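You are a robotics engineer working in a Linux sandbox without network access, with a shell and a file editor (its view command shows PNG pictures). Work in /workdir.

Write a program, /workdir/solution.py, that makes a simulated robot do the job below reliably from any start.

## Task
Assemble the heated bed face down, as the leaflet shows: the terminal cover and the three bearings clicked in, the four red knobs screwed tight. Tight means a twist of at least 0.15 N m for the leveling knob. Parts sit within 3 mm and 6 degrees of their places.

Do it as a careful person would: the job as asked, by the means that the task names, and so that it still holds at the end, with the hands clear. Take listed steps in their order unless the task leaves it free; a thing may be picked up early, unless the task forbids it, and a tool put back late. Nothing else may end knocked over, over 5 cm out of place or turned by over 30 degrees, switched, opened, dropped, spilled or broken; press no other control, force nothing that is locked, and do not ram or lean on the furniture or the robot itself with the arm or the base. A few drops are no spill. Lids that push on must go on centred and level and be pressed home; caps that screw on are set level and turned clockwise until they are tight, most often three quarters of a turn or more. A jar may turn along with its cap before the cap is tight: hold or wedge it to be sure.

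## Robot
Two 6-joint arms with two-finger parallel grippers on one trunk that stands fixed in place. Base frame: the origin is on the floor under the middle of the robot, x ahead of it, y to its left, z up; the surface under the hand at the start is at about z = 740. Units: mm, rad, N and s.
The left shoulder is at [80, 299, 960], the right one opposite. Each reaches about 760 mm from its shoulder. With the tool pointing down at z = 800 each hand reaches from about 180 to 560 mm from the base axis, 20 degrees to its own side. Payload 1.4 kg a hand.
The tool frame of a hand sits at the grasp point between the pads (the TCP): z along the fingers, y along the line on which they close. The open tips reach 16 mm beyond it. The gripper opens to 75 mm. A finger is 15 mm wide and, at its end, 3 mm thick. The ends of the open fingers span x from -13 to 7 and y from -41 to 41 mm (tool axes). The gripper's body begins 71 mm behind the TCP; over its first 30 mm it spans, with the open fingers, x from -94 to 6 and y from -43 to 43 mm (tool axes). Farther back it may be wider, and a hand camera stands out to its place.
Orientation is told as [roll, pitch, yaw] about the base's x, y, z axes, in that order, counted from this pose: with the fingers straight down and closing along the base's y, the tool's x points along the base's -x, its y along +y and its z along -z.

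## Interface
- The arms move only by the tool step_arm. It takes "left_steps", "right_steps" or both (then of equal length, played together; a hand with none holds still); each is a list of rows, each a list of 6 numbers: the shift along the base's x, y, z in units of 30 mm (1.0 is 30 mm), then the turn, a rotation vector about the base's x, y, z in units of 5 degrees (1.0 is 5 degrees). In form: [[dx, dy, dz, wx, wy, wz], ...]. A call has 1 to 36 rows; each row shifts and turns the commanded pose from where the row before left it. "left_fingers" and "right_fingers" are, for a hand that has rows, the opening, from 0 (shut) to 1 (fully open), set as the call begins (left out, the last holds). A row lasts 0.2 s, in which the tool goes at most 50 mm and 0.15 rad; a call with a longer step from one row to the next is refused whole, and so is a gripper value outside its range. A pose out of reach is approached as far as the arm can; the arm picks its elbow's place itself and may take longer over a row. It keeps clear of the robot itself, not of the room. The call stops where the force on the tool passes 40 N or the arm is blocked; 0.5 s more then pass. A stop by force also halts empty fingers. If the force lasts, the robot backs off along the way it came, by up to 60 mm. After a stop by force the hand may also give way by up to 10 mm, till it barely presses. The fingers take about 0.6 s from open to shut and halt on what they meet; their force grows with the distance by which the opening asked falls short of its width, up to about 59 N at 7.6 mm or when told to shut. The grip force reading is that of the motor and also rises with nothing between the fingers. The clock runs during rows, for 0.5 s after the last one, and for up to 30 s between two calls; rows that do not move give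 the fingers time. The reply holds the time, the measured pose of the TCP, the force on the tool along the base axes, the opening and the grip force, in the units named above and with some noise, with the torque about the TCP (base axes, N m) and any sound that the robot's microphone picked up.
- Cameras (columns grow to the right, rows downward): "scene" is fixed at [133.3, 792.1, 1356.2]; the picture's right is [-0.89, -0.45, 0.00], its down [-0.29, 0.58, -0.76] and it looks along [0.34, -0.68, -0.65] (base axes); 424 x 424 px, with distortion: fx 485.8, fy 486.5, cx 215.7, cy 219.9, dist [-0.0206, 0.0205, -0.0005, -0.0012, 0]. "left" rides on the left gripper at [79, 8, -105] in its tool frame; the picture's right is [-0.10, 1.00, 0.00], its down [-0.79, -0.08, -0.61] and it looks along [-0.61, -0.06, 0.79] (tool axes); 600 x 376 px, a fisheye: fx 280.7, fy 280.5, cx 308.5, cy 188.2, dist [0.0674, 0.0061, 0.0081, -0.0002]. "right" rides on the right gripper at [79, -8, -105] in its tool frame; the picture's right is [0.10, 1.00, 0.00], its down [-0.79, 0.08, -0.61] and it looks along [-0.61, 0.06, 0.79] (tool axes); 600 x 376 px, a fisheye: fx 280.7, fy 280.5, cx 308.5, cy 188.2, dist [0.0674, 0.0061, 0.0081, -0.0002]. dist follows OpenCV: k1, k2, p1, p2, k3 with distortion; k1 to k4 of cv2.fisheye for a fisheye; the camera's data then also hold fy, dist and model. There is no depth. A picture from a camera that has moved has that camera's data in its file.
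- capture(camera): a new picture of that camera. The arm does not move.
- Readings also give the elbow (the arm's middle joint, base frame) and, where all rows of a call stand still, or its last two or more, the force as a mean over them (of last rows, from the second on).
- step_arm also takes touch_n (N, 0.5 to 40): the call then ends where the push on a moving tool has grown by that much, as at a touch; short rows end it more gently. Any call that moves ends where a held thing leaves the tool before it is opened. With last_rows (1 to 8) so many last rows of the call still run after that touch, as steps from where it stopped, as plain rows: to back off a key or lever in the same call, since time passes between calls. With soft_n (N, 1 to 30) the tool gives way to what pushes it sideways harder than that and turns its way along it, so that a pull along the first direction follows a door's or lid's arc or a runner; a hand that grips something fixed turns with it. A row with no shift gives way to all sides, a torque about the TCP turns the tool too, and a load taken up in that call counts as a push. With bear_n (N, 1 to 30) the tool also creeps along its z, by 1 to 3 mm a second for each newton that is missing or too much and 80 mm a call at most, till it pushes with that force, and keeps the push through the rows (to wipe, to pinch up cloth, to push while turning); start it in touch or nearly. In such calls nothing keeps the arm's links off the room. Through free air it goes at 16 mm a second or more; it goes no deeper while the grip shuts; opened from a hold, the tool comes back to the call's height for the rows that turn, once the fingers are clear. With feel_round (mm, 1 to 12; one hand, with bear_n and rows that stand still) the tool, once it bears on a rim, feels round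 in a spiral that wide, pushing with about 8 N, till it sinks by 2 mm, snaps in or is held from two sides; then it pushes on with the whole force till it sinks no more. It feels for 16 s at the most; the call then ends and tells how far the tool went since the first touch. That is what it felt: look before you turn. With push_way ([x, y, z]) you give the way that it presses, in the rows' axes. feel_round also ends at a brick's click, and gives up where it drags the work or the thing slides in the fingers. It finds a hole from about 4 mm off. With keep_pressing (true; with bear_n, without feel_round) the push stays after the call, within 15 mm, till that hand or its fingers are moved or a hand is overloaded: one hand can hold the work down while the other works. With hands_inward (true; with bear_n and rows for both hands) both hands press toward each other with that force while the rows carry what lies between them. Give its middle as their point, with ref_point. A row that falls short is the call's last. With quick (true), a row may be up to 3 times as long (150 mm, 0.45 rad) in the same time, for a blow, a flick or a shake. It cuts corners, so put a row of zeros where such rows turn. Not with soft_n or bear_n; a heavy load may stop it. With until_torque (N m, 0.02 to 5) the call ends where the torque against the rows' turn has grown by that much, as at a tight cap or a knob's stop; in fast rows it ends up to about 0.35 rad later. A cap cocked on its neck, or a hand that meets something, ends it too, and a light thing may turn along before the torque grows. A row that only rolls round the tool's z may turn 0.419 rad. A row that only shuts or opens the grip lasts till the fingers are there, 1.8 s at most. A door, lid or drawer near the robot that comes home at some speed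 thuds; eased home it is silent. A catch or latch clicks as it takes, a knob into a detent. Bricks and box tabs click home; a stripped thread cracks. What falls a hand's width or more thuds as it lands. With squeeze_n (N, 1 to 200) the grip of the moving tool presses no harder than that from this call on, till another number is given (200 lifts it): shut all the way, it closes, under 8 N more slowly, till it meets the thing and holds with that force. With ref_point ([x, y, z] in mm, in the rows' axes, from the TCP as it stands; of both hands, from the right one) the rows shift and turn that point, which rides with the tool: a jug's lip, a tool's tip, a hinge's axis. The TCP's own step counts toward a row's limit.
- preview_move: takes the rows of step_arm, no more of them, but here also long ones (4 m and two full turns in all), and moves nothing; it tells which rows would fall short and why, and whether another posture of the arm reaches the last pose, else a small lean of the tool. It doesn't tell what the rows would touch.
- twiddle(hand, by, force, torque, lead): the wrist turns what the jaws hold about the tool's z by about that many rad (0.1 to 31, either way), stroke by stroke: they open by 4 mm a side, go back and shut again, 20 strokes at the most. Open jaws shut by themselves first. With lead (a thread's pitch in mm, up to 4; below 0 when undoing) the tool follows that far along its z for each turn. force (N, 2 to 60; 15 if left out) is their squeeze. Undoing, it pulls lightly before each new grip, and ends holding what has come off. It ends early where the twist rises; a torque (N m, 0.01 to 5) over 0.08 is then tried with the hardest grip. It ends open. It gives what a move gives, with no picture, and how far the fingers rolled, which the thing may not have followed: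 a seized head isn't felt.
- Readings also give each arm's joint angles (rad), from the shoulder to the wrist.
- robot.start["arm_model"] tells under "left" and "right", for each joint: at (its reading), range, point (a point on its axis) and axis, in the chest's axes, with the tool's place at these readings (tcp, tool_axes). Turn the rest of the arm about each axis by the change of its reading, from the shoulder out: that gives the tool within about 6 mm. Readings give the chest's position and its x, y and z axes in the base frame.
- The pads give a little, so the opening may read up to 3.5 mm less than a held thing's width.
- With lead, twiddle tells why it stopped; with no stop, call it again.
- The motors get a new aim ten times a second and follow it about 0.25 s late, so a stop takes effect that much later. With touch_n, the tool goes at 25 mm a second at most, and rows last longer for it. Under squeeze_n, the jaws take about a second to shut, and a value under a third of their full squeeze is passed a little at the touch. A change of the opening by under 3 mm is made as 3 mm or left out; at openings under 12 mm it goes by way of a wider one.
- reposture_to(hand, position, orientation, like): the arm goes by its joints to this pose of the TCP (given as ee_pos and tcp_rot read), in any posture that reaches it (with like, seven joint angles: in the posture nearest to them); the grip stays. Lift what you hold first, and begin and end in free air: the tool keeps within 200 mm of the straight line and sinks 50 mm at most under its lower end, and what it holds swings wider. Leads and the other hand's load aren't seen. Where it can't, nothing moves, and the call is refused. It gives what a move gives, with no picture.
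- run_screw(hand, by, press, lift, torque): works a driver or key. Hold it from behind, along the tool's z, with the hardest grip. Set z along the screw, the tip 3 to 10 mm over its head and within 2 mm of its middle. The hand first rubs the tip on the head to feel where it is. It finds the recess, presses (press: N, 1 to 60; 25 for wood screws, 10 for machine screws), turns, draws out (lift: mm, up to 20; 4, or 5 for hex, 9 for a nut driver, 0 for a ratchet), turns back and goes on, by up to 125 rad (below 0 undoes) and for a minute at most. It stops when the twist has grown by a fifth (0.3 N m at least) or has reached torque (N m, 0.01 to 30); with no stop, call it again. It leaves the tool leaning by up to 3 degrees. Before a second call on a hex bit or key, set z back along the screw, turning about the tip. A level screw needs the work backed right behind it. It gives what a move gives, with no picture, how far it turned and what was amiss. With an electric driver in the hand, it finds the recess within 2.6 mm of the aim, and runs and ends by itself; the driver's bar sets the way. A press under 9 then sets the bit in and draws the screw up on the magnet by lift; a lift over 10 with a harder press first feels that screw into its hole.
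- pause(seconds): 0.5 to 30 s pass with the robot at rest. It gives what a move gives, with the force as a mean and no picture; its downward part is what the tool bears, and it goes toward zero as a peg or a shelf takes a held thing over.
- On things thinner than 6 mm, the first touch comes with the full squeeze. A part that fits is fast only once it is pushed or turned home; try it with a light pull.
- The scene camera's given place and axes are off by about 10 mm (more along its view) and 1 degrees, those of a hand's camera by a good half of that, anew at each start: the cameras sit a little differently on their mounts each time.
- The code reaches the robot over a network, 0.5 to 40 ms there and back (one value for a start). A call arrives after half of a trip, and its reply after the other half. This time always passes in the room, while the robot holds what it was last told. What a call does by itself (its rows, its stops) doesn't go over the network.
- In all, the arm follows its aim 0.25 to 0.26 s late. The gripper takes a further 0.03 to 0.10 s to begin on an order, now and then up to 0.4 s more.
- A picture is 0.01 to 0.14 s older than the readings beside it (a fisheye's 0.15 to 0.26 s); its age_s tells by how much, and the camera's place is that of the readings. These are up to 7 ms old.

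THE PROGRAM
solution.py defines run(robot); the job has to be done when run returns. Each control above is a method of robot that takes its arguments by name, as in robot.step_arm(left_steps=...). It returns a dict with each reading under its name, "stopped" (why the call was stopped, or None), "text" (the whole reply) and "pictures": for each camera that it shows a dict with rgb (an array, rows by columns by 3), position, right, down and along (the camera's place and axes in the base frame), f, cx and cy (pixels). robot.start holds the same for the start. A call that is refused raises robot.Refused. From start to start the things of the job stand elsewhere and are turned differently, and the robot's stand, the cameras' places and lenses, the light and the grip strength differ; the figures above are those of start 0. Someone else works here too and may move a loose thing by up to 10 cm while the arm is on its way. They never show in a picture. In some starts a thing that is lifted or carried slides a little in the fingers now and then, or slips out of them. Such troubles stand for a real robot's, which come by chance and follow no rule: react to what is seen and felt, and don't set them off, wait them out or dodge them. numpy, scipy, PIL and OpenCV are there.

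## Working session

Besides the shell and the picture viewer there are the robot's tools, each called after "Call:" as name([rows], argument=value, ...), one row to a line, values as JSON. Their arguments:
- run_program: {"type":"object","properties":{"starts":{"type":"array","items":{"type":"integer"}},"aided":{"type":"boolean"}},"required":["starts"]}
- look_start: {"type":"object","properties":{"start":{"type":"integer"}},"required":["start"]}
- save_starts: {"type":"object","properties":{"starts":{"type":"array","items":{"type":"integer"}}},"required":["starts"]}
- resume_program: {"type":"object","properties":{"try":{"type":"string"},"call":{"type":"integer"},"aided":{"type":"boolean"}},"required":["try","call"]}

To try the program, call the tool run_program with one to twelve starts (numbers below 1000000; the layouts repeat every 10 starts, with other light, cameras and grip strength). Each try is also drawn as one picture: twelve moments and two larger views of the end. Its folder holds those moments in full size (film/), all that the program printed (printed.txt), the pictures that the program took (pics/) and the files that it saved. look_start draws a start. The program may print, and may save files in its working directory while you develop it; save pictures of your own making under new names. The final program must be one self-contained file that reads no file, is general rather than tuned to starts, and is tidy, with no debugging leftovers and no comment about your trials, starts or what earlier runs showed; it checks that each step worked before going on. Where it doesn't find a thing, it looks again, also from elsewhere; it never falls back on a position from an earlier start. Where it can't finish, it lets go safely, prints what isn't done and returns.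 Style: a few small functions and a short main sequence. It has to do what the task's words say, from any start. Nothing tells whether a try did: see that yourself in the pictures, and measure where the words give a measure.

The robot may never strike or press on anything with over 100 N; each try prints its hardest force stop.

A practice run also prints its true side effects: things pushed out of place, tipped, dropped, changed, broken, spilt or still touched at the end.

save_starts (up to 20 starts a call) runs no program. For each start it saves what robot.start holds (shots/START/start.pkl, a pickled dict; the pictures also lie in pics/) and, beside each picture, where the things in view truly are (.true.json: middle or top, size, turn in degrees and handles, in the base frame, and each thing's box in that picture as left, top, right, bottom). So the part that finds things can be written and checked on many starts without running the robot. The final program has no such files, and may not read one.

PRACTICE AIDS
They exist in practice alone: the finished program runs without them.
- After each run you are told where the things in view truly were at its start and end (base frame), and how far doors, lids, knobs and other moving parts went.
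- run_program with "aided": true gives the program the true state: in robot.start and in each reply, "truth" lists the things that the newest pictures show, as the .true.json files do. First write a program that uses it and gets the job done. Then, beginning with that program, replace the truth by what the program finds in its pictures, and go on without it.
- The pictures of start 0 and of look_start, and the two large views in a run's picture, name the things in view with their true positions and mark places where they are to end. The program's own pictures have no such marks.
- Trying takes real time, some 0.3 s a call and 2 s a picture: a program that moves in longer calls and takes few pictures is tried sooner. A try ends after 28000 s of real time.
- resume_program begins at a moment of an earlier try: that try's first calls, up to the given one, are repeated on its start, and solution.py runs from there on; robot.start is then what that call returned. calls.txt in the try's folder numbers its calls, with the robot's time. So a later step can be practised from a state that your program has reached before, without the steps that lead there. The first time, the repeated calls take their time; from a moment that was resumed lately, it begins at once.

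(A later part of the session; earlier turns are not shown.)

```bash
cd /workdir; cat p2_vision.py p3_things.py p4_calib.py
```

```text
# ---------------------------------------------------------------- pictures

FINGER = np.array([(5, 0, 16), (5, 3.5, 16), (-3, 0, 16), (-13, 0, 0), (7, 8, -15), (7, 22, -42),
                   (7, 24, -62), (7, 0, -62), (-60, 0, -62)], float)
TIPS = np.array([(4.1, -40.45, 16), (4.1, 40.45, 16)])
WOOD = np.array([195, 155, 107])
TINTS = {"dull": (-1, 0, 1), "rough": (-1, 0, 1), "line": (0, 0, 1), "red": (1, -1.3, 0),
         "brass": (0, 1, 0), "dark": (0, -1, 0), "teal": (-1, 1, 0), "lime": (-0.5, 1, -0.5)}


class View:
    """A picture of a hand camera, with the arm's state when it was taken."""

    def __init__(self, arm):
        picture = arm.robot.capture(camera=arm.name)["pictures"][arm.name]
        self.raw = np.ascontiguousarray(picture["rgb"], np.uint8)
        self.focal = np.array([picture["f"], picture["fy"]])
        self.centre, self.dist = np.array([picture["cx"], picture["cy"]]), picture["dist"]
        self.arm, self.joints, self.way, self.width = arm, arm.joints, arm.way, arm.width
        self.refresh()
        red, green, blue = self.raw[::4, ::4].reshape(-1, 3).T.astype(float)
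        wood = (red > 110) & (red < 250) & (green > 0.68 * red) & (green < 0.95 * red) & (blue < 0.8 * green)
        if wood.mean() > 0.05:
            arm.balance = np.float32(WOOD / np.median([red[wood], green[wood], blue[wood]], axis=1))
        self.balance = arm.balance

    @property
    def rgb(self):
        return self.raw * self.balance

    def refresh(self):
        """Place the camera by the arm's calibration, and mark what the gripper hides."""
        self.tool = self.arm.tool(self.joints, self.way)
        self.camera = self.tool @ self.arm.eye()
        hidden = np.zeros(self.raw.shape[:2], np.uint8)
        for side in (-1, 1):
            finger = (FINGER + (0, self.width / 2, 0)) * (1, side, 1)
            corners = self.project(apply(inv(self.arm.eye()), finger))
            cv2.fillConvexPoly(hidden, cv2.convexHull(corners.round().astype(np.int32)), 255)
        hidden[int(corners[6, 1]) + 8:, 100:520] = 255
        self.hidden = cv2.dilate(hidden, np.ones((7, 7), np.uint8))
        self.hidden[[0, 1, 2, -3, -2, -1]] = self.hidden[:, [0, 1, 2, -3, -2, -1]] = 255

    def hide(self, place, bodies):
        """Mark what these convex bodies cover."""
        seen, covered = inv(self.camera) @ place, np.zeros_like(self.hidden)
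        for corners in bodies:
            start, end = silhouette(corners, inv(seen)[:3, 3]).transpose(1, 0, 2)
            rim = self.project(apply(seen, np.linspace(start, end, 6, axis=1).reshape(-1, 3)))
            cv2.fillPoly(covered, [rim.round().astype(np.int32)], 255)
        self.hidden |= cv2.dilate(covered, np.ones((9, 9), np.uint8))

    def bend(self, angle):
        return angle * np.polyval([*self.dist[::-1], 1], angle ** 2)

    def project(self, points):
        """Pixels of points in the camera's frame."""
        radius = norm(points[..., :2], axis=-1, keepdims=True) + 1e-9
        return self.focal * points[..., :2] / radius * self.bend(np.arctan2(radius, points[..., 2:])) + self.centre

    def pixels(self, points):
        return self.project(apply(inv(self.camera), points))

    def on_plane(self, pixels, height):
        """Where the lines of sight through these pixels cross a level plane."""
        flat = (np.asarray(pixels, float) - self.centre) / self.focal
        radius = norm(flat, axis=-1, keepdims=True) + 1e-9
        angles = np.linspace(0, 1.4, 500)
        angle = np.interp(radius, self.bend(angles), angles)
        rays = np.concatenate([flat / radius * np.sin(angle), np.cos(angle)], -1) @ self.camera[:3, :3].T
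        return self.camera[:3, 3] + rays * (height - self.camera[2, 3]) / np.minimum(rays[..., 2:], -1e-3)

    def colours(self, pixels):
        return sample(self.raw, pixels) * self.balance

    def free(self, pixels):
        return sample(self.hidden, pixels) == 0


def sample(image, pixels):
    spots = np.asarray(pixels, np.float32).reshape(-1, 2)
    padded = np.resize(spots, (len(spots) // 512 + 1, 512, 2))
    values = cv2.remap(image, padded, None, cv2.INTER_LINEAR, borderMode=cv2.BORDER_REPLICATE)
    return values.reshape(-1, *image.shape[2:])[:len(spots)].reshape(*np.shape(pixels)[:-1], *image.shape[2:])


def is_wood(rgb):
    red, green, blue = np.moveaxis(rgb, -1, 0)
    return (red > 75) & (red - blue > 0.27 * red) & (green > 0.64 * red) & (green < 0.95 * red)


def fingertips(views):
    """Pixels of the two open fingertips: the places that are dark in all these views."""
    red, tips = np.sort([view.rgb[120:205, :, 0] for view in views], axis=0)[-2], []
    for column in (228, 382):
        window = red[:, column - 28:column + 28]
        dark = np.percentile(window, 3)
        cover = np.clip((200 - window) / (200 - dark) * 1.6 - 0.3, 0, 1)
        width = cover.sum(1)
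        row = len(width) - int(np.argmax(width[::-1] <= 3))
        if not 5 < row < 75:
            return None
        below = cover[row + 1:row + 4].sum(0)
        tips.append((column - 28 + below @ np.arange(56) / below.sum(),
                     120 + row - (width[row] - 3) / (width[row] - width[row - 1])))
    return np.array(tips)


# ---------------------------------------------------------------- outlines
# An outline is a list of (segments, tint). Seen from the camera, each segment has
# the side that is stronger in that tint on its left; a "line" is a thin white line.

def ring(radius, height, count=24, at=(0, 0)):
    angles = np.arange(count) * 2 * np.pi / count
    return np.c_[at[0] + radius * np.cos(angles), at[1] + radius * np.sin(angles), np.full(count, height)]


def cylinder(radius, low, high, count=24, at=(0, 0)):
    return np.vstack([ring(radius, low, count, at), ring(radius, high, count, at)])


def block(length, width, low, high, at=(0, 0)):
    return np.array(list(itertools.product((at[0] - length / 2, at[0] + length / 2),
                                           (at[1] - width / 2, at[1] + width / 2), (low, high))), float)


def loop(corners):
    return np.stack([corners, np.roll(corners, -1, 0)], 1)


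def silhouette(corners, eye):
    """The rim of a convex body."""
    along = corners.mean(0) - eye
    right = np.cross(along, (0.3, 0.1, 1))
    axes = np.array([right / norm(right), np.cross(right, along) / norm(right) / norm(along)])
    flat = (corners - eye) @ axes.T / ((corners - eye) @ along)[:, None]
    return loop(corners[ConvexHull(flat).vertices])


def plate(corners, thickness, eye):
    """The rim of a flat plate: its lower edge where its side is in view, else its upper edge."""
    segments = loop(np.c_[corners, np.full(len(corners), thickness)])
    outward = np.cross(segments[:, 1] - segments[:, 0], (0, 0, 1))
    segments[((eye - segments[:, 0]) * outward).sum(1) > 0, :, 2] = 0
    return segments


def cluster(boxes, eye):
    """The rim of a body made of upright boxes."""
    rims = np.vstack([silhouette(box, eye) for box in boxes])
    cuts = np.linspace(rims[:, 0], rims[:, 1], 5, axis=1)
    pieces = np.stack([cuts[:, :-1], cuts[:, 1:]], 2).reshape(-1, 2, 3)
    outward = np.cross(pieces.mean(1) - eye, pieces[:, 1] - pieces[:, 0])
    rays = (pieces.mean(1) - eye + 0.6 * outward / norm(outward, axis=1, keepdims=True))[:, None]
    low, high = (np.min(boxes, 1) - eye) / rays, (np.max(boxes, 1) - eye) / rays
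    return pieces[(np.minimum(low, high).max(2) > np.maximum(low, high).min(2)).all(1)]


def edge_points(view, seen, segments, spacing):
    """Points along segments, and their pixels and outward normals; seen is the thing in the camera."""
    ends = view.project(apply(seen, segments))
    reach = np.r_[0, np.cumsum(np.minimum(norm(ends[:, 1] - ends[:, 0], axis=1), 300) + 1e-6)]
    place = np.interp(np.arange(spacing / 2, reach[-1], spacing), reach, np.arange(len(reach)))
    start, run = segments[place.astype(int), 0], np.diff(segments, axis=1)[place.astype(int), 0]
    points = start + run * (place % 1)[:, None]
    pixels = view.project(apply(seen, points))
    ahead = view.project(apply(seen, points + run * 0.01)) - pixels
    return points, pixels, ahead[:, ::-1] * (-1, 1) / (norm(ahead, axis=1, keepdims=True) + 1e-12)


def find_edges(view, pixels, normals, tint, reach):
    """How far along its normal each edge lies, and how strong it is."""
    steps = np.arange(-reach - 2, reach + 2.01, 0.5)
    spots = pixels[:, None] + steps[:, None] * normals[:, None]
    across = normals[:, None, ::-1] * (1, -1)
    profile = sum(view.colours(spots + k * across) for k in (-1, 0, 1)) @ TINTS[tint] / 3
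    if tint == "line":
        strength = 2 * (profile[:, 3:-3] - np.maximum(profile[:, :-6], profile[:, 6:]))
    else:
        strength = profile[:, 1:-5] - profile[:, 5:-1]
    strength = strength * view.free(spots[:, 3:-3])
    steps, rows = steps[3:-3], np.arange(len(pixels))
    best = np.argmax((strength * (1 - 0.3 * (steps / (reach + 0.5)) ** 2))[:, 1:-1], 1) + 1
    before, peak, after = (strength[rows, best + k] for k in (-1, 0, 1))
    fine = np.clip(0.5 * (before - after) / np.minimum(before - 2 * peak + after, -1e-6), -1, 1)
    return steps[best] + 0.5 * fine, peak * ((before != 0) & (after != 0))


def fit(view, outline, guess, spread, reach):
    """Fit an outline to a picture, from a guess that is good to spread (in the thing's own axes).

    Returns the thing's frame and the share of its visible outline that was found.
    """
    start, shift, share = inv(view.camera) @ guess, np.zeros(6), 0
    spread, probe = np.array(spread, float), np.repeat([0.1, 0.001], 3)
    reaches = [reach * 0.7 ** k for k in range(12) if reach * 0.7 ** k > 2.2] + [2, 2, 2]
    for reach in np.ceil(reaches):
        seen, found, visible = start @ frame(shift[:3], shift[3:]), [], 0
        for segments, tint in outline(inv(seen)[:3, 3]):
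            if not len(segments) or tint == ("rough" if reach < 3 else "line"):
                continue
            points, pixels, normals = edge_points(view, seen, segments, 2 if reach < 4 else 4)
            free = view.free(pixels)
            if free.any():
                offset, strength = find_edges(view, pixels[free], normals[free], tint, reach)
                found.append(np.c_[points[free], pixels[free] + offset[:, None] * normals[free],
                                   normals[free]][strength > 16])
                visible += free.sum()
        found = np.vstack(found + [np.zeros((0, 7))])
        if len(found) < 8:
            return guess, 0

        def misses(x):
            pixels = view.project(apply(start @ frame(x[:3], x[3:]), found[:, :3]))
            return ((pixels - found[:, 3:5]) * found[:, 5:]).sum(1)

        for scale in (reach / 2, reach / 3, reach / 5):
            miss = misses(shift)
            jac = np.array([misses(shift + step) - miss for step in np.diag(probe)]).T / probe
            weight = 1 / (1 + (miss / scale) ** 2) / max(reach / 2, 1) ** 2
            shift -= np.linalg.solve(jac.T * weight @ jac + np.diag(spread ** -2.0),
                                     jac.T * weight @ miss + shift / spread ** 2)
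        share = (abs(misses(shift)) < 0.9).sum() / max(visible, 20)
    return guess @ frame(shift[:3], shift[3:]), share
# ---------------------------------------------------------------- the things
# Each thing's frame lies in the middle of its underside, as it stands on the table.

CORNERS = np.array([(1, 1), (-1, 1), (-1, -1), (1, -1)], float)
SCREWS, TERMINAL, HOLDERS = 75.33 * CORNERS, (0, 75), [(-28.2, 36.1), (28.2, 36.1), (0, -36.1)]
BED_TOP, PLATE_TOP = 4.0, 3.0
LIME = [block(34, 13.7, PLATE_TOP, 24.8)] + [box for at in np.array(HOLDERS) for box in (
    [block(53.1, 23, PLATE_TOP, 5, at)] + [block(3, 23, PLATE_TOP, 9, at + (x, 0)) for x in (-25.05, 25.05)]
    + [block(8.2, 3.4, PLATE_TOP, 15.8, at + corner * (19, 9.8)) for corner in CORNERS])]
SHAPES = {
    "cover": [block(31.6, 21.6, 0, 13.45)], "spacer": [cylinder(7.96, 0.3, 17.65)], "knob": [cylinder(18, 2.2, 12.6)],
    "bearing": [cylinder(7.5, -22.5, 22.5)[:, [2, 0, 1]] + (0, 0, 7.5)],
    "carriage": [block(112, 100, 0, PLATE_TOP), block(104, 94, 0, 16), LIME[0]] + [
        np.vstack([cylinder(9.25, 0, PLATE_TOP, 12, screw * share) for share in (0.55, 1)]) for screw in SCREWS],
    "bed": [block(180, 180, 0, BED_TOP), block(24, 14, 0, 14, TERMINAL)] + [cylinder(2, 0, 46, 8, at) for at in SCREWS]}


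def bed_outline(eye):
    """The rim (whose sides mirror the table) for a first fit, and the white line near it for the last."""
    rim, line = plate(90 * CORNERS, BED_TOP, eye), loop(np.c_[86.55 * CORNERS, np.full(4, BED_TOP)])
    rim[rim[:, 0, 2] == 0, :, 2] = 2
    return [(rim, "rough"), (line + 0.03 * (line[:, ::-1] - line), "line")]


def plate_outline(eye):
    """The carriage's plate with its four round-ended arms."""
    angles = np.linspace(-40.4, 139.6, 9) * DEG
    quarter = np.vstack([(56, 38.15), SCREWS[0] + 9.25 * np.c_[np.cos(angles), np.sin(angles)], (41.5, 50.05)])
    rim = np.vstack([quarter, quarter[::-1] * (-1, 1), -quarter, quarter[::-1] * (1, -1)])
    return [(plate(rim, PLATE_TOP, eye), "dull")]


def knob_outline(eye):
    """The scalloped rim, low where it faces the eye and high where it doesn't, and the brass nut."""
    rim = loop(ring(1, 0, 72) * (18.05 - abs(np.sin(np.arange(72) * np.pi / 6)))[:, None])
    middle = rim.mean(1)[:, :2]
    facing = ((eye[:2] - middle) * middle).sum(1) / norm(middle, axis=1) / norm(eye[:2] - middle, axis=1)
    rim[..., 2] = np.where(facing > 0, 2.2, 12.6)[:, None]
    return [(rim[abs(facing) > 0.3], "red"), (loop(ring(3.85, 12.55)), "brass")]


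def bearing_outline(eye):
    """The band of the steel that doesn't mirror the table, and the dark end if it is in view."""
    angles, sight = np.arange(0, 360, 3) * DEG, ((0, 0, 7.5) - eye) / norm((0, 0, 7.5) - eye)
    facing = sight[1] * np.cos(angles) + sight[2] * np.sin(angles)
    sky = angles[(facing < 0) & (sight[2] > 2 * facing * np.sin(angles))]
    band = silhouette(np.array([(x, 7.5 * np.cos(angle), 7.5 + 7.5 * np.sin(angle)) for x in (-22.5, 22.5)
                                for angle in np.linspace(sky[0], sky[-1], 7)]), eye)
    if abs(eye[0]) < 22.5 + 0.25 * norm(eye):
        return [(band, "dull")]
    end = ring(6.5, 22.5 * np.sign(eye[0]))[:, [2, 0, 1]] + (0, 0, 7.5)
    return [(band[(band[..., 0] * eye[0] < 0).any(1)], "dull"), (silhouette(end, eye), "dark")]


OUTLINES = {"cover": lambda eye: [(silhouette(SHAPES["cover"][0], eye), "teal")],
            "spacer": lambda eye: [(silhouette(SHAPES["spacer"][0], eye), "red")],
            "carriage": lambda eye: [(cluster(LIME, eye), "lime")],
            "knob": knob_outline, "bearing": bearing_outline, "bed": bed_outline}


# ---------------------------------------------------------------- finding them

ON_TABLE = (15, 15, 1, 0.005, 0.005, 0.3)
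PATCH_SIZES = {"cover": (17, 36), "spacer": (11, 27), "knob": (20, 45), "bearing": (13, 34)}


def best_fit(view, outline, guess, yaws, spread, reach):
    return max((fit(view, outline, guess @ spin(2, yaw * DEG), spread, reach) for yaw in yaws), key=lambda f: f[1])


def colour_mask(rgb, kind):
    red, green, blue = np.moveaxis(rgb, -1, 0)
    reddish = red - 1.6 * green > 12
    return {"knob": reddish & (green < 0.29 * red), "spacer": reddish & (green >= 0.29 * red),
            "cover": (green - red > 25) & (blue > 0.72 * green),
            "carriage": (green > red + 10) & (red > 0.55 * green) & (blue < 0.5 * green),
            "bearing": (red - blue < 0.25 * red) & (abs(green - red) < 25)}[kind]


def patches(view, kind):
    """Patches of the kind's colour: their points just over the table, their size, and the share of wood round them."""
    rgb = view.rgb
    mask = (colour_mask(rgb, kind) & (view.hidden == 0)).astype(np.uint8)
    mask = cv2.morphologyEx(cv2.morphologyEx(mask, cv2.MORPH_CLOSE, np.ones((3, 3))), cv2.MORPH_OPEN, np.ones((2, 2)))
    count, labels, stats, _ = cv2.connectedComponentsWithStats(mask)
    wood, found = is_wood(rgb), []
    for label in range(1, count):
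        if 15 < stats[label, cv2.CC_STAT_AREA] < 9000:
            patch = (labels == label).astype(np.uint8)
            around = cv2.dilate(patch, np.ones((11, 11))) > cv2.dilate(patch, np.ones((5, 5)))
            points = view.on_plane(np.argwhere(patch)[:, ::-1], TABLE + 8)
            distance = norm(points.mean(0) - view.camera[:3, 3])
            if distance < 750 and (view.hidden[around] > 0).mean() < 0.15:
                found.append((points, np.sqrt(len(points)) * distance / view.focal[0], wood[around].mean()))
    return found


def sight(view, kind):
    """Frames of the loose things of a kind that a picture shows, each with how well it fits."""
    if kind == "carriage":
        return sight_carriage(view)
    found = []
    for points, size, wood in patches(view, kind):
        if PATCH_SIZES[kind][0] < size < PATCH_SIZES[kind][1] and wood > 0.4:
            yaws = {"spacer": [0], "knob": [0, 15]}.get(kind, range(0, 180, 30))
            reach = np.clip(1200 / norm(points.mean(0) - view.camera[:3, 3]), 3, 8)
            found.append(best_fit(view, OUTLINES[kind], level(*points.mean(0)[:2]), yaws, ON_TABLE, reach))
    return [(place, share) for place, share in found if share > 0.6]


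def sight_carriage(view):
    """The carriage, from the outline of its plate round the lime holders."""
    lime = [points for points, size, _ in patches(view, "carriage") if size > 10]
    found = []
    for points in sorted(lime, key=len)[-2:]:
        near = np.vstack([other for other in lime if norm(other.mean(0) - points.mean(0)) < 90])
        guess = level(*(near.min(0) + near.max(0))[:2] / 2)
        place, share = best_fit(view, plate_outline, guess, range(0, 90, 15), ON_TABLE, 14)
        if share > 0.4:
            found.append(best_fit(view, OUTLINES["carriage"], place, range(0, 360, 90), (2, 2, 1, 0.005, 0.005, 0.03), 3))
    return [(place, share) for place, share in found if share > 0.55]


def sight_bed(view):
    """The bed: a square that isn't wood with wood all round it, and the terminal on one side."""
    pixels = view.pixels(GRID)
    free = view.free(pixels).astype(np.float32)
    wood = is_wood(view.colours(pixels)) * free
    best = (0, None)
    for yaw in np.arange(0, 90, 10) * DEG:
        spots = np.stack(np.meshgrid(*[np.arange(-42, 43) * CELL] * 2, indexing="ij"), -1) @ spin(2, yaw)[:2, :2]
        inside, border = (np.float32(part / part.sum()) for part in
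                          (abs(spots).max(-1) < 85, abs(abs(spots).max(-1) - 107) < 12))
        score = cv2.filter2D(free - wood, -1, inside) + cv2.filter2D(wood, -1, border)
        x, y, _ = GRID[np.unravel_index(score.argmax(), score.shape)]
        best = max(best, (score.max(), level(x, y, yaw)), key=lambda pair: pair[0])
    if best[0] < 1.35:
        return []
    place, share = fit(view, bed_outline, best[1], (20, 20, 20, 0.06, 0.06, 0.15), 12)
    turned = [place @ spin(2, k * np.pi / 2) for k in range(4)]
    green = [(view.colours(view.pixels(apply(m, block(12, 6, 10, 10, TERMINAL)))) @ TINTS["teal"]).mean() for m in turned]
    return [(turned[np.argmax(green)], share)] if share > 0.5 and max(green) > 20 else []


def survey(arm, shift=0):
    """Pictures of the arm's half of the table; a shift gives other points of view."""
    views = []
    for swing, tilt, out in ((22, 0, 280), (20, 10, 430), (-10, 14, 470), (-36, 14, 470), (-42, 0, 300), (-10, 0, 270)):
        above = frame(arm.base * (1, 1, 0)) @ spin(2, (swing + 6 * shift) * DEG * arm.side)
        arm.travel(above @ frame((out, 0, TABLE + 200 - 25 * shift)) @ spin(1, -tilt * DEG) @ DOWN, 75)
        views.append(View(arm))
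    return views


def gather(views, kind):
    """Where these pictures show things of a kind, the surest first."""
    seen = [(place, share / norm(place[:3, 3] - view.camera[:3, 3])) for view in views for place, share in sight(view, kind)]
    things = []
    for place, weight in sorted(seen, key=lambda pair: -pair[1]):
        same = [thing for thing in things if norm(thing[0][:2, 3] - place[:2, 3]) < 18]
        if same:
            same[0][1] += weight
        else:
            things.append([place, weight])
    return [upright(place) for place, _ in sorted(things, key=lambda thing: -thing[1])]


# ---------------------------------------------------------------- maps of the table

CELL = 4.0
GRID = np.stack(np.meshgrid(np.arange(100, 900, CELL), np.arange(-700, 700, CELL), [TABLE], indexing="ij"), -1)[:, :, 0]


def cells(points):
    """Rows and columns of the map under these points."""
    spots = np.clip(np.round((points[..., :2] - GRID[0, 0, :2]) / CELL), 0, np.array(GRID.shape[:2]) - 1).astype(int)
    return spots[..., 0], spots[..., 1]


def spanned(points):
    """The cells within the hull of these points."""
    hull = cv2.convexHull(np.stack(cells(points)[::-1], -1).astype(np.int32))
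    return cv2.fillConvexPoly(np.zeros(GRID.shape[:2], np.uint8), hull, 1) > 0


def distance_from(mask):
    return cv2.distanceTransform((~mask).astype(np.uint8), cv2.DIST_L2, 5) * CELL


def corners_of(kind, place):
    return apply(place, np.vstack(SHAPES[kind]))


def relief(things):
    """How high these things stand over each cell."""
    heights = np.zeros(GRID.shape[:2])
    for kind, place in things:
        for body in SHAPES[kind]:
            heights = np.maximum(heights, spanned(apply(place, body)) * (apply(place, body)[:, 2].max() - TABLE))
    return heights


def bare_wood(view):
    """The cells that a picture shows to be bare."""
    pixels = view.pixels(GRID)
    return view.free(pixels) & is_wood(view.colours(pixels)) & (norm(GRID - view.camera[:3, 3], axis=-1) < 700)
# ---------------------------------------------------------------- calibration

ERROR_SPREAD = np.r_[0.02, 0.02, 0.02, 0.05, 0.05, 0.05, 10, 10, 4, 0.003, 0.003, 4, 4, 9, 0.008, 0.008, 0.008]


def adjust(arm, sightings, tips, bed, doubt):
    """Fit the arm's errors to views of the bed and of the fingertips; returns where the bed lies."""
    def place(x):
        return bed @ frame((doubt * x[17], doubt * x[18], 0), (0, 0, doubt * x[19] / 100))

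    def misses(x):
        errors, rows = x[:17] * ERROR_SPREAD, [x]
        for view, seen in sightings:
            found = arm.tool(view.joints, view.way, errors) @ arm.eye(errors) @ seen
            rows.append(gap(place(x), found) / np.repeat([0.6, 0.0025], 3))
        if tips is not None:
            rows.append((sightings[0][0].project(apply(inv(arm.eye(errors)), TIPS)) - tips).ravel() / 0.3)
        return np.concatenate(rows)

    x = least_squares(misses, np.r_[arm.errors / ERROR_SPREAD, 0, 0, 0], loss="soft_l1", f_scale=2, xtol=1e-3).x
    arm.errors = x[:17] * ERROR_SPREAD
    return place(x)


def aimed(arm, spot, distance, tilt, roll, lean=0.0, row=-0.3):
    """A tool frame from which the camera sees the spot at that distance, clear of the fingers."""
    out = spot[:2] - arm.base[:2]
    turn = spin(2, np.arctan2(out[1], out[0])) @ spin(1, -tilt) @ spin(0, lean) @ spin(2, roll) @ DOWN
    sight = apply(arm.eye(), distance * np.array([0, np.sin(row), np.cos(row)]))
    return frame(spot) @ turn @ frame(-sight)


def find_bed(arm, known):
    """Look round till the bed is in view; returns about where it lies, and the pictures."""
    for shift in range(3):
        views = survey(arm, shift)
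        beds = [found for view in views for found in sight_bed(view)]
        if beds or known is not None:
            return upright(max(beds, key=lambda found: found[1])[0]) if beds else known, views
    raise Trouble("the bed was not found")


def calibrate(arm, known):
    """Look at the bed from many sides to learn where the arm truly is; returns where the bed lies.

    Where the other arm has placed the bed already (known), this arm takes that place over.
    """
    (bed, views), sightings, scatter = find_bed(arm, known), [], np.random.default_rng(0)
    for roll in np.array([0, -25, -60, -100, -80, -40, -10, 10, 50, 80, 100, 60, 20, 0]) * DEG * arm.side:
        for _ in range(60):
            tool = aimed(arm, bed[:3, 3], scatter.uniform(220, 360), scatter.uniform(0, 0.7), roll,
                         scatter.uniform(-0.35, 0.35), scatter.uniform(-0.35, -0.15))
            if np.isfinite(arm.strain(tool)) and min(tool[2, 3], (tool @ arm.eye())[2, 3] - 30) > TABLE + 85:
                break
        else:
            continue
        arm.travel(tool)
        view = View(arm)
        views.append(view)
        found, share = fit(view, bed_outline, bed, (30, 30, 15, 0.08, 0.08, 0.15), 14 if sightings[2:] else 40)
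        if share > 0.5:
            sightings.append((view, inv(view.camera) @ found))
            bed = adjust(arm, sightings, fingertips(views), bed, 30)
    if len(sightings) < 6:
        raise Trouble("the bed was seen too seldom to calibrate the %s arm" % arm.name)
    return bed if known is None else adjust(arm, sightings, fingertips(views), known, 0)
```

```bash
cd /workdir; cat harness.py dbg.py solution.py t32.py last.sh vis.py
```

```text
import pickle,sys,glob,numpy as np,types,time,traceback
sys.path.insert(0,'/workdir')
np.set_printoptions(precision=3,suppress=True,linewidth=170)
def build():
    return '\n\n'.join(open(f).read() for f in sorted(glob.glob('/workdir/p[0-9]_*.py')))
def load():
    m=types.ModuleType('sol');sys.modules['sol']=m;src=build();open('/workdir/sol.py','w').write(src);exec(compile(src,'/workdir/sol.py','exec'),m.__dict__);return m
class Proxy:
    def __init__(s,robot): s._r=robot;s.start=robot.start;s.Refused=robot.Refused;s.log=[('start',{},robot.start)];s.truth=robot.start.get('truth')
    def __getattr__(s,n):
        if n.startswith('_'): raise AttributeError(n)
        f=getattr(s._r,n)
        def g(**kw):
            r=f(**kw);s.truth=r.get('truth',s.truth);q={k:v for k,v in r.items() if k!='text' or n!='capture'}
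            if 'pictures' in q: q['pictures']={c:{k:v for k,v in p.items() if k!='rgb'} for c,p in q['pictures'].items()}
            s.log.append((n,kw,q));return r
        return g
    def save(s): pickle.dump(s.log,open('log.pkl','wb'))
    def __getstate__(s): return {}
def drive(fn,robot):
    p=Proxy(robot);old=sys.stdout;sys.stdout=open('o.txt','w',buffering=1)
    try: fn(p)
    except BaseException: traceback.print_exc(file=sys.stdout)
    finally: sys.stdout=old;p.save()
    print(''.join(open('o.txt').readlines()[-3:])[-400:])
import numpy as np,cv2,pickle
from PIL import Image
import sol as S
N=[0]
def overlay(view,items,name=None,crop=None,sc=2,mask=False):
    """items: (outline,pose)"""
    im=np.clip(view.rgb,0,255).astype(np.uint8)
    if mask: im=np.where(view.hidden[...,None]>0,im//2+np.uint8([0,0,100]),im)
    im=cv2.resize(im,None,fx=sc,fy=sc,interpolation=cv2.INTER_CUBIC);allp=[]
    for outline,pose in items:
        seen=S.inv(view.camera)@pose
        for seg,t in outline(S.inv(seen)[:3,3]):
            if not len(seg): continue
            P,uv,n=S.edge_points(view,seen,seg,3);allp.append(uv)
            for (u,v),f in zip(uv,view.free(uv)):
                if abs(u)<2000 and abs(v)<2000: cv2.circle(im,(int(((u+.5)*sc-.5)*16),int(((v+.5)*sc-.5)*16)),12,(0,255,255) if f else (255,0,255),-1,cv2.LINE_AA,4)
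    if crop=='auto':
        c=np.vstack(allp).mean(0);c=np.clip(c,[50,50],[550,326]);crop=(c[0]-50,c[1]-50,c[0]+50,c[1]+50)
    if crop: im=im[int(crop[1])*sc:int(crop[3])*sc,int(crop[0])*sc:int(crop[2])*sc]
    if name: N[0]+=1;Image.fromarray(im).save('d%03d_%s.png'%(N[0],name))
    return im
def truth(robot,name):
    return [S.level(t['centre'][0],t['centre'][1],t['yaw']*S.DEG) for t in robot.truth if t['name']==name]
def tprint(robot,*names):
    for t in robot.truth:
        if any(n in t['name'] for n in names): print('   T',t['name'],t['centre'],t['yaw'],t['tilt'],t['foot_top_z'])
def force(a):
    r=a.reply;return r[a.name+'_wrist_force'],r[a.name+'_torque'],r[a.name+'_width'],r[a.name+'_finger_force'],r['stopped']
def extra(r):
    keep=[l for l in r['text'].split('\n') if not l.startswith(('left_','right_','chest','t:','left joints allow','right joints allow'))]
    return ' | '.join(keep)
NAMES={'bed':'heated bed','spacer':'silicone spacer','carriage':'bed carriage','cover':'terminal cover','bearing':'linear bearing','knob':'leveling knob'}
def alltruth(robot):
    out={}
    for n,kw,r in robot.log:
        for t in r.get('truth',[]): out[(t['name'],tuple(t['centre']))]=t
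    return list(out.values())
import sys
sys.path.insert(0,'/workdir')
import harness,pickle,time
S=harness.load()
from sol import *
from dbg import *
def main(robot):
    A=[Arm(robot,n) for n in('left','right')]
    park=lambda a:a.travel(frame((270,a.side*420,930))@DOWN,75)
    for a in A: park(a)
    known=None;adj=S.adjust;last={};V=[];t0=time.time()
    def spy(arm,s,*k): last['s']=s;return adj(arm,s,*k)
    S.adjust=spy
    for a in A:
        known=calibrate(a,known)
        R=np.array([gap(known,a.tool(v.joints,v.way)@a.eye()@s) for v,s in last['s']]);print(len(R),(np.sqrt((R**2).mean(0))*np.repeat([1,1000],3)).round(2),(a.errors/ERROR_SPREAD).round(1))
        park(a);last.clear()
    print('calls',len(robot.log)-1,time.time()-t0)
    pickle.dump((A,known),open('state0.pkl','wb'))
    for a in A: V+=survey(a);park(a)
    pickle.dump((A,known,V,alltruth(robot),robot.start['truth']),open('state.pkl','wb'));print('calls',len(robot.log)-1,time.time()-t0);print('\n\n\n')
def run(robot): harness.drive(main,robot)
import harness,pickle,time,sys,json,glob
S=harness.load()
from sol import *
from dbg import *
def truths(s):
    T={}
    for k in (s%10,s%10+10):
      for f in glob.glob(f'shots/{k}/pics/*.true.json'):
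        for t in json.load(open(f))['things']: T[(t['name'],round(t['centre'][0]/4),round(t['centre'][1]/4))]=t
    out=[]
    for t in T.values():
        if not any(u['name']==t['name'] and abs(np.array(u['centre'])-t['centre']).max()<4 for u in out): out.append(t)
    return out
if __name__=='__main__':
  for s in map(int,sys.argv[1:]):
    A,bed,V,_,_=pickle.load(open(f'runs/049_start{s}/state.pkl','rb'));TR=truths(s)
    tb=[t for t in TR if t['name']=='heated bed'][0];X=bed@inv(level(*tb['centre'][:2],tb['yaw']*DEG))
    t0=time.time();out=[]
    for v in V: v.hide(bed,SHAPES['bed'][:1])
    for kind in('cover','spacer','carriage','bearing','knob'):
        G=gather(V,kind);T=[X@level(*t['centre'][:2],t['yaw']*DEG) for t in TR if t['name']==NAMES[kind]]
        seen=[p for v in V for p,_ in sight(v,kind)];r=[]
        for g in G:
            t=min(T,key=lambda t:norm(t[:2,3]-g[:2,3]));d=norm(t[:2,3]-g[:2,3]);y=(heading(g)-heading(t))/DEG
            y=(y+90)%180-90 if kind!='carriage' else (y+180)%360-180
            n=sum(norm(p[:2,3]-g[:2,3])<18 for p in seen)
            r.append('%.0f'%d+('/%.0f'%y if kind not in('spacer','knob') else '')+'(%d)'%n)
        out.append(kind[:3]+' '+' '.join(r)+(' MISSING' if len(G)<len(T) else ''))
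    print(s,' | '.join(out),'%.0fs'%((time.time()-t0)/2))
#!/bin/bash
# print o.txt of the newest run folders
n=$(ls /workdir/runs | tail -1 | cut -d_ -f1)
for d in /workdir/runs/${n}_*; do echo "== $d"; cat $d/o.txt | cut -c1-${1:-220}; done
from dev import *
from PIL import Image
def T(R=np.eye(3),p=(0,0,0)):
    M=np.eye(4);M[:3,:3]=R;M[:3,3]=p;return M
def inv(M): return T(M[:3,:3].T,-M[:3,:3].T@M[:3,3])
def app(M,P): return np.asarray(P,float)@M[:3,:3].T+M[:3,3]
def TW(x): return T(rv(x[3:]),x[:3])
K=dict(f=280.7,fy=280.5,cx=308.5,cy=188.2,dist=[0.0674,0.0061,0.0081,-0.0002])
def proj(P,k=K):
    P=np.asarray(P,float);r=np.hypot(P[...,0],P[...,1])+1e-12;t=np.arctan2(r,P[...,2]);t2=t*t;d=k['dist']
    s=t*(1+t2*(d[0]+t2*(d[1]+t2*(d[2]+t2*d[3]))))/r
    return np.stack([k['f']*s*P[...,0]+k['cx'],k['fy']*s*P[...,1]+k['cy']],-1)
def rays(uv,k=K):
    uv=np.asarray(uv,float);x=(uv[...,0]-k['cx'])/k['f'];y=(uv[...,1]-k['cy'])/k['fy'];r=np.hypot(x,y)+1e-12;t=r.copy();d=k['dist']
    for _ in range(12):
        t2=t*t;t=0.3*t+0.7*r/(1+t2*(d[0]+t2*(d[1]+t2*(d[2]+t2*d[3]))))
    s=np.sin(t)/r
    return np.stack([x*s,y*s,np.cos(t)],-1)
def samp(img,uv):
    sh=uv.shape[:-1];u=uv.reshape(-1,2)
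    x=np.clip(u[:,0],0,img.shape[1]-1.001);y=np.clip(u[:,1],0,img.shape[0]-1.001)
    i=x.astype(int);j=y.astype(int);a=x-i;b=y-j
    if img.ndim==3: a=a[:,None];b=b[:,None]
    v=img[j,i]*(1-a)*(1-b)+img[j,i+1]*a*(1-b)+img[j+1,i]*(1-a)*b+img[j+1,i+1]*a*b
    return v.reshape(sh+img.shape[2:])
def seek(img,uv,n,reach,kind):
    """kind 'step': img rises along n ; 'ridge': bright line. returns offset,strength"""
    s=np.arange(-reach-2,reach+2.01,.5);t=np.stack([-n[:,1],n[:,0]],1)
    pr=sum(samp(img,uv[:,None]+s[None,:,None]*n[:,None]+k*t[:,None]) for k in (-1,0,1))/3
    if kind=='step': g=pr[:,5:-1]-pr[:,1:-5]
    else: g=pr[:,3:-3]-np.maximum(pr[:,:-6],pr[:,6:])*.5-.25*(pr[:,:-6]+pr[:,6:])
    s=s[3:-3]
    k=np.argmax((g*(1-.3*(s/(reach+.5))**2))[:,1:-1],1)+1;i=np.arange(len(uv))
    a,b,c=g[i,k-1],g[i,k],g[i,k+1]
    o=np.clip(.5*(a-c)/np.minimum(a-2*b+c,-1e-6),-1,1)
    return s[k]+.5*o,b
def views(run,h=None):
    L=pickle.load(open(f'runs/{run}/log.pkl','rb'));out=[];last=L[0][2]
    for n,kw,r in L:
        if 'left_ee_pos' in r: last=r
        for c,p in r.get('pictures',{}).items():
            if c=='scene' or (h and c!=h): continue
            out.append(dict(h=c,rgb=p['rgb'],cam=T(camR(p),p['position']),r=last,tool=T(*pose(last,c)[::-1]),a=q2a(c,last[c+'_joint angles']),w=last[c+'_width'],truth=r.get('truth')))
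    return out
def draw(rgb,sets,sc=2,crop=None):
    im=cv2.resize(np.ascontiguousarray(rgb),None,fx=sc,fy=sc,interpolation=cv2.INTER_CUBIC)
    for uv,col in sets:
        for u,v in np.reshape(uv,(-1,2)):
            if np.isfinite(u) and abs(u)<2000 and abs(v)<2000: cv2.circle(im,(int(((u+.5)*sc-.5)*16),int(((v+.5)*sc-.5)*16)),14,col,-1,cv2.LINE_AA,4)
    if crop: im=im[int(crop[1]*sc):int(crop[3]*sc),int(crop[0]*sc):int(crop[2]*sc)]
    return im
def sheet(ims,cols,fn='v/a.png'):
    h=max(i.shape[0] for i in ims);w=max(i.shape[1] for i in ims)
    W=np.zeros((h*((len(ims)+cols-1)//cols),w*cols,3),np.uint8)
    for k,i in enumerate(ims): W[k//cols*h:k//cols*h+i.shape[0],k%cols*w:k%cols*w+i.shape[1]]=i
    Image.fromarray(W).save('/workdir/'+fn)
```

```bash
cd /workdir; bash last.sh 150 | grep -v '^$' | grep -v calls; ls runs/049_start30 runs/049_start30/pics | head -30; ls old; cat runs/032_start0/o.txt | head; ls runs/032_start0
```

```text
== /workdir/runs/049_start30
14 [1.47 0.86 1.46 2.3  2.63 1.35] [ 0.2  0.2 -0.3 -0.4  1.  -0.2 -0.  -0.  -0.4 -0.3  0.7 -0.8  1.  -0.5 -0.3 -0.1 -1.4]
14 [1.15 1.66 1.7  8.8  3.8  5.04] [ 0.1  0.2 -1.2 -0.7  1.1  1.7  0.3  0.3 -1.  -2.3  1.6  0.2  0.2 -2.  -1.   1.  -1.5]
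== /workdir/runs/049_start31
14 [ 2.76  0.71  2.32 10.65  6.86  2.96] [ 0.9  0.1  0.6  0.6 -0.5  0.7 -0.  -0.  -0.3  1.1 -0.8  0.1 -0.   0.7 -1.1  1.1  0.6]
14 [ 1.41  1.93  1.91 10.44  5.56  5.67] [ 1.   1.  -0.5  1.5 -0.1 -0.8  1.4 -0.8 -0.   0.3  0.2 -0.9  0.6 -0.6 -0.6  1.  -0.1]
== /workdir/runs/049_start32
13 [2.92 2.82 4.49 6.17 3.63 2.65] [ 0.1  1.1 -0.2  0.2 -0.2 -2.  -0.   0.   1.6  0.4  2.2 -0.9  0.7  0.8 -0.6  0.1 -0. ]
14 [ 0.91  1.02  1.04  8.43 12.06  6.02] [-0.2  0.2 -0.3 -0.2 -0.2 -0.8 -1.   0.1 -0.3 -1.5  0.9  0.1 -1.  -0.2 -0.2  0.1  0.7]
== /workdir/runs/049_start33
14 [0.91 0.71 1.12 8.16 5.83 3.26] [-0.  -0.  -0.4  0.8 -0.4  0.2 -0.  -0.  -1.7  1.3 -0.1  0.4  1.  -1.5  0.3 -0.8 -0.3]
14 [ 1.78  1.29  0.99  9.49 10.83  5.06] [ 0.   1.2 -0.3  0.9  0.5 -1.   0.3 -1.  -0.5  0.3 -4.1 -0.5 -0.3 -0.7 -0.7  0.5 -0.9]
== /workdir/runs/049_start34
14 [1.97 1.11 1.84 5.47 7.95 2.98] [ 0.4 -0.8 -0.4  0.6 -0.2  0.5 -0.   0.  -1.6  1.7  5.   1.4  0.4  1.4 -0.7  0.9 -0.6]
14 [2.25 1.29 1.78 9.29 9.94 6.36] [ 1.  -0.1 -0.3 -0.6 -1.3 -0.9 -1.3  0.2 -0.7  0.3  1.1 -0.2  0.8 -0.2 -0.8  1.5 -0.2]
== /workdir/runs/049_start35
13 [0.88 0.67 1.44 5.58 8.71 2.12] [ 0.1  0.6 -0.1 -0.2  1.1 -1.1 -0.  -0.   0.3 -0.   0.2 -1.1 -0.3  0.3 -0.3 -1.   0.6]
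14 [1.01 1.18 1.75 4.63 8.01 4.35] [ 0.4  0.5 -0.9 -0.7  0.2  1.4 -0.2  0.8 -0.2 -0.1  1.7  0.7  1.6  0.1  0.5  0.6  0.5]
== /workdir/runs/049_start36
14 [1.29 1.19 1.61 2.14 2.47 1.85] [-0.1  0.7 -0.6  1.5 -0.3 -1.2 -0.   0.  -1.3  1.7 -0.2  0.8  0.  -0.7 -1.6  0.   0.5]
14 [1.36 1.55 1.61 8.43 6.67 4.21] [-0.6  0.4 -0.5 -0.4  0.4 -1.3 -2.4 -0.3  0.2 -0.5  2.   0.9 -0.8 -0.1 -1.1  0.1 -0. ]
== /workdir/runs/049_start37
14 [1.02 1.59 1.62 4.37 6.7  2.65] [-0.3  0.2 -0.9 -0.6  0.6 -0.8 -0.  -0.  -0.8 -0.3  1.   2.1  0.5 -0.3 -0.9 -0.8 -1.4]
14 [0.78 1.2  1.18 8.71 4.42 3.08] [-0.3  0.9  0.1 -0.1  1.  -0.7  1.5 -0.4  0.1 -0.7 -3.  -1.2  0.4 -0.4 -0.7 -0.6  0.2]
== /workdir/runs/049_start38
14 [ 1.26  1.17  1.67 20.53 14.53  6.87] [ 0.7  0.4 -0.5  1.   0.2  0.1  0.   0.  -1.1 -0.4  0.4  1.1  0.9 -0.  -0.1  0.6 -0.6]
11 [ 2.52  1.58  4.03  4.24 12.07  3.79] [ 1.9  0.6 -0.9  0.5  0.1  0.1  0.9 -1.4 -0.3  0.6  2.6  0.8 -1.3 -0.1 -0.2  0.4  0.3]
== /workdir/runs/049_start39
13 [2.86 2.15 3.31 8.17 5.77 4.45] [ 0.3  1.6  0.1  0.3  0.3 -1.1 -0.   0.   1.8  0.4 -0.4 -0.1  2.3  0.8 -1.3  0.1 -1.1]
14 [ 1.36  0.75  1.07  8.71 14.63  7.76] [ 1.   0.7 -0.8  0.5 -0.5 -0.2  0.4 -0.1 -0.9 -1.2 -1.   1.  -0.4 -0.6 -0.9 -0.7  0.9]
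runs/049_start30:
calls.txt
film
film.png
log.pkl
o.txt
pics
printed.txt
solution.py
state.pkl
state0.pkl

runs/049_start30/pics:
000_left.json
000_left.png
000_right.json
000_right.png
000_scene.json
000_scene.png
005_left.json
005_left.png
008_left.json
008_left.png
010_left.json
010_left.png
013_left.json
013_left.png
015_left.json
015_left.png
018_left.json
p1_base.py
p2_vision.py
p3_things.py
p4_calib.py
p5_hands.py
p5_hands_.py
rig.py
left [(-89, np.float64(0.68)), (-89, np.float64(0.85))]
14 [0.43 0.42 0.24 1.47 1.4  1.08] [ 0.   0.3 -0.4 -0.5  0.9 -0.2 -0.  -0.  -0.2 -0.   0.4  1.2  0.9 -0.5  0.2  0.6 -0.2]
right [(-95, np.float64(0.79)), (-95, np.float64(0.75)), (-94, np.float64(0.62))]
14 [0.78 0.59 0.36 1.05 0.88 2.12] [-0.1  0.8 -0.8 -1.   1.1  1.7  0.1  0.1  0.4 -1.   0.6 -0.5 -0.7  0.3 -0.5  0.3 -1.1]
calls 84
Traceback (most recent call last):
  File "/workdir/harness.py", line 22, in drive
    try: fn(p)
         ~~^^^
  File "solution.py", line 37, in main
calls.txt
film
film.png
log.pkl
o.txt
pics
printed.txt
solution.py
state.pkl
```

```bash
cd /workdir; grep -n "def bed_outline" -A14 old/*.py runs/032_start0/*.py | head -60; diff old/p4_calib.py p4_calib.py; diff old/p2_vision.py p2_vision.py | head -150
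```

```text
old/p3_things.py:14:def bed_outline(eye):
old/p3_things.py-15-    """The rim (whose sides mirror the table) for a first fit, and the white line near it for the last."""
old/p3_things.py-16-    rim, line = plate(90 * CORNERS, BED_TOP, eye), loop(np.c_[86.55 * CORNERS, np.full(4, BED_TOP)])
old/p3_things.py-17-    rim[rim[:, 0, 2] == 0, :, 2] = 2
old/p3_things.py-18-    return [(rim, "rough"), (line + 0.03 * (line[:, ::-1] - line), "line")]
old/p3_things.py-19-
old/p3_things.py-20-
old/p3_things.py-21-def carriage_rim():
old/p3_things.py-22-    """The plate and its four round-ended arms."""
old/p3_things.py-23-    angles = np.linspace(-40.4, 139.6, 9) * DEG
old/p3_things.py-24-    quarter = np.vstack([(56, 38.15), SCREWS[0] + 9.25 * np.c_[np.cos(angles), np.sin(angles)], (41.5, 50.05)])
old/p3_things.py-25-    return np.vstack([quarter, quarter[::-1] * (-1, 1), -quarter, quarter[::-1] * (1, -1)])
old/p3_things.py-26-
old/p3_things.py-27-
old/p3_things.py-28-def carriage_outline(eye):
33,34c33,44
< def calibrate(arm, bed, views, known=None):
<     """Look at the bed from many sides to learn where the arm truly is.
---
> def find_bed(arm, known):
>     """Look round till the bed is in view; returns about where it lies, and the pictures."""
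>     for shift in range(3):
>         views = survey(arm, shift)
>         beds = [found for view in views for found in sight_bed(view)]
>         if beds or known is not None:
>             return upright(max(beds, key=lambda found: found[1])[0]) if beds else known, views
>     raise Trouble("the bed was not found")
> 
> 
> def calibrate(arm, known):
>     """Look at the bed from many sides to learn where the arm truly is; returns where the bed lies.
38c48
<     sightings, views, scatter = [], list(views), np.random.default_rng(0)
---
>     (bed, views), sightings, scatter = find_bed(arm, known), [], np.random.default_rng(0)
43c53
<             if margin(arm.solve(tool)) > 0.05 and min(tool[2, 3], (tool @ arm.eye())[2, 3] - 30) > TABLE + 85:
---
>             if np.isfinite(arm.strain(tool)) and min(tool[2, 3], (tool @ arm.eye())[2, 3] - 30) > TABLE + 85:
47c57
<         arm.travel(tool, 85)
---
>         arm.travel(tool)
56,60c66
<     if known is not None:
<         bed = adjust(arm, sightings, fingertips(views), known, 0)
<     for view in views:
<         view.refresh()
<     return bed
---
>     return bed if known is None else adjust(arm, sightings, fingertips(views), known, 0)
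16c16
<         self.rgb = picture["rgb"].astype(np.float32)
---
>         self.raw = np.ascontiguousarray(picture["rgb"], np.uint8)
21c21
<         red, green, blue = self.rgb[::4, ::4].reshape(-1, 3).T
---
>         red, green, blue = self.raw[::4, ::4].reshape(-1, 3).T.astype(float)
25c25,29
<         self.rgb *= arm.balance
---
>         self.balance = arm.balance
> 
>     @property
>     def rgb(self):
>         return self.raw * self.balance
31c35
<         hidden = np.zeros(self.rgb.shape[:2], np.uint8)
---
>         hidden = np.zeros(self.raw.shape[:2], np.uint8)
35,36c39,40
<             cv2.fillConvexPoly(hidden, cv2.convexHull(corners.round().astype(np.int32)), 1)
<         hidden[int(corners[6, 1]) + 8:, 100:520] = 1
---
>             cv2.fillConvexPoly(hidden, cv2.convexHull(corners.round().astype(np.int32)), 255)
>         hidden[int(corners[6, 1]) + 8:, 100:520] = 255
38c42
<         self.hidden[[0, 1, 2, -3, -2, -1]] = self.hidden[:, [0, 1, 2, -3, -2, -1]] = 1
---
>         self.hidden[[0, 1, 2, -3, -2, -1]] = self.hidden[:, [0, 1, 2, -3, -2, -1]] = 255
46c50
<             cv2.fillPoly(covered, [rim.round().astype(np.int32)], 1)
---
>             cv2.fillPoly(covered, [rim.round().astype(np.int32)], 255)
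70c74
<         return sample(self.rgb, pixels)
---
>         return sample(self.raw, pixels) * self.balance
73c77
<         return sample(self.hidden.astype(np.float32), pixels) < 0.01
---
>         return sample(self.hidden, pixels) == 0
141a146,156
> 
> 
> def cluster(boxes, eye):
>     """The rim of a body made of upright boxes."""
>     rims = np.vstack([silhouette(box, eye) for box in boxes])
>     cuts = np.linspace(rims[:, 0], rims[:, 1], 5, axis=1)
>     pieces = np.stack([cuts[:, :-1], cuts[:, 1:]], 2).reshape(-1, 2, 3)
>     outward = np.cross(pieces.mean(1) - eye, pieces[:, 1] - pieces[:, 0])
>     rays = (pieces.mean(1) - eye + 0.6 * outward / norm(outward, axis=1, keepdims=True))[:, None]
>     low, high = (np.min(boxes, 1) - eye) / rays, (np.max(boxes, 1) - eye) / rays
>     return pieces[(np.minimum(low, high).max(2) > np.maximum(low, high).min(2)).all(1)]
```

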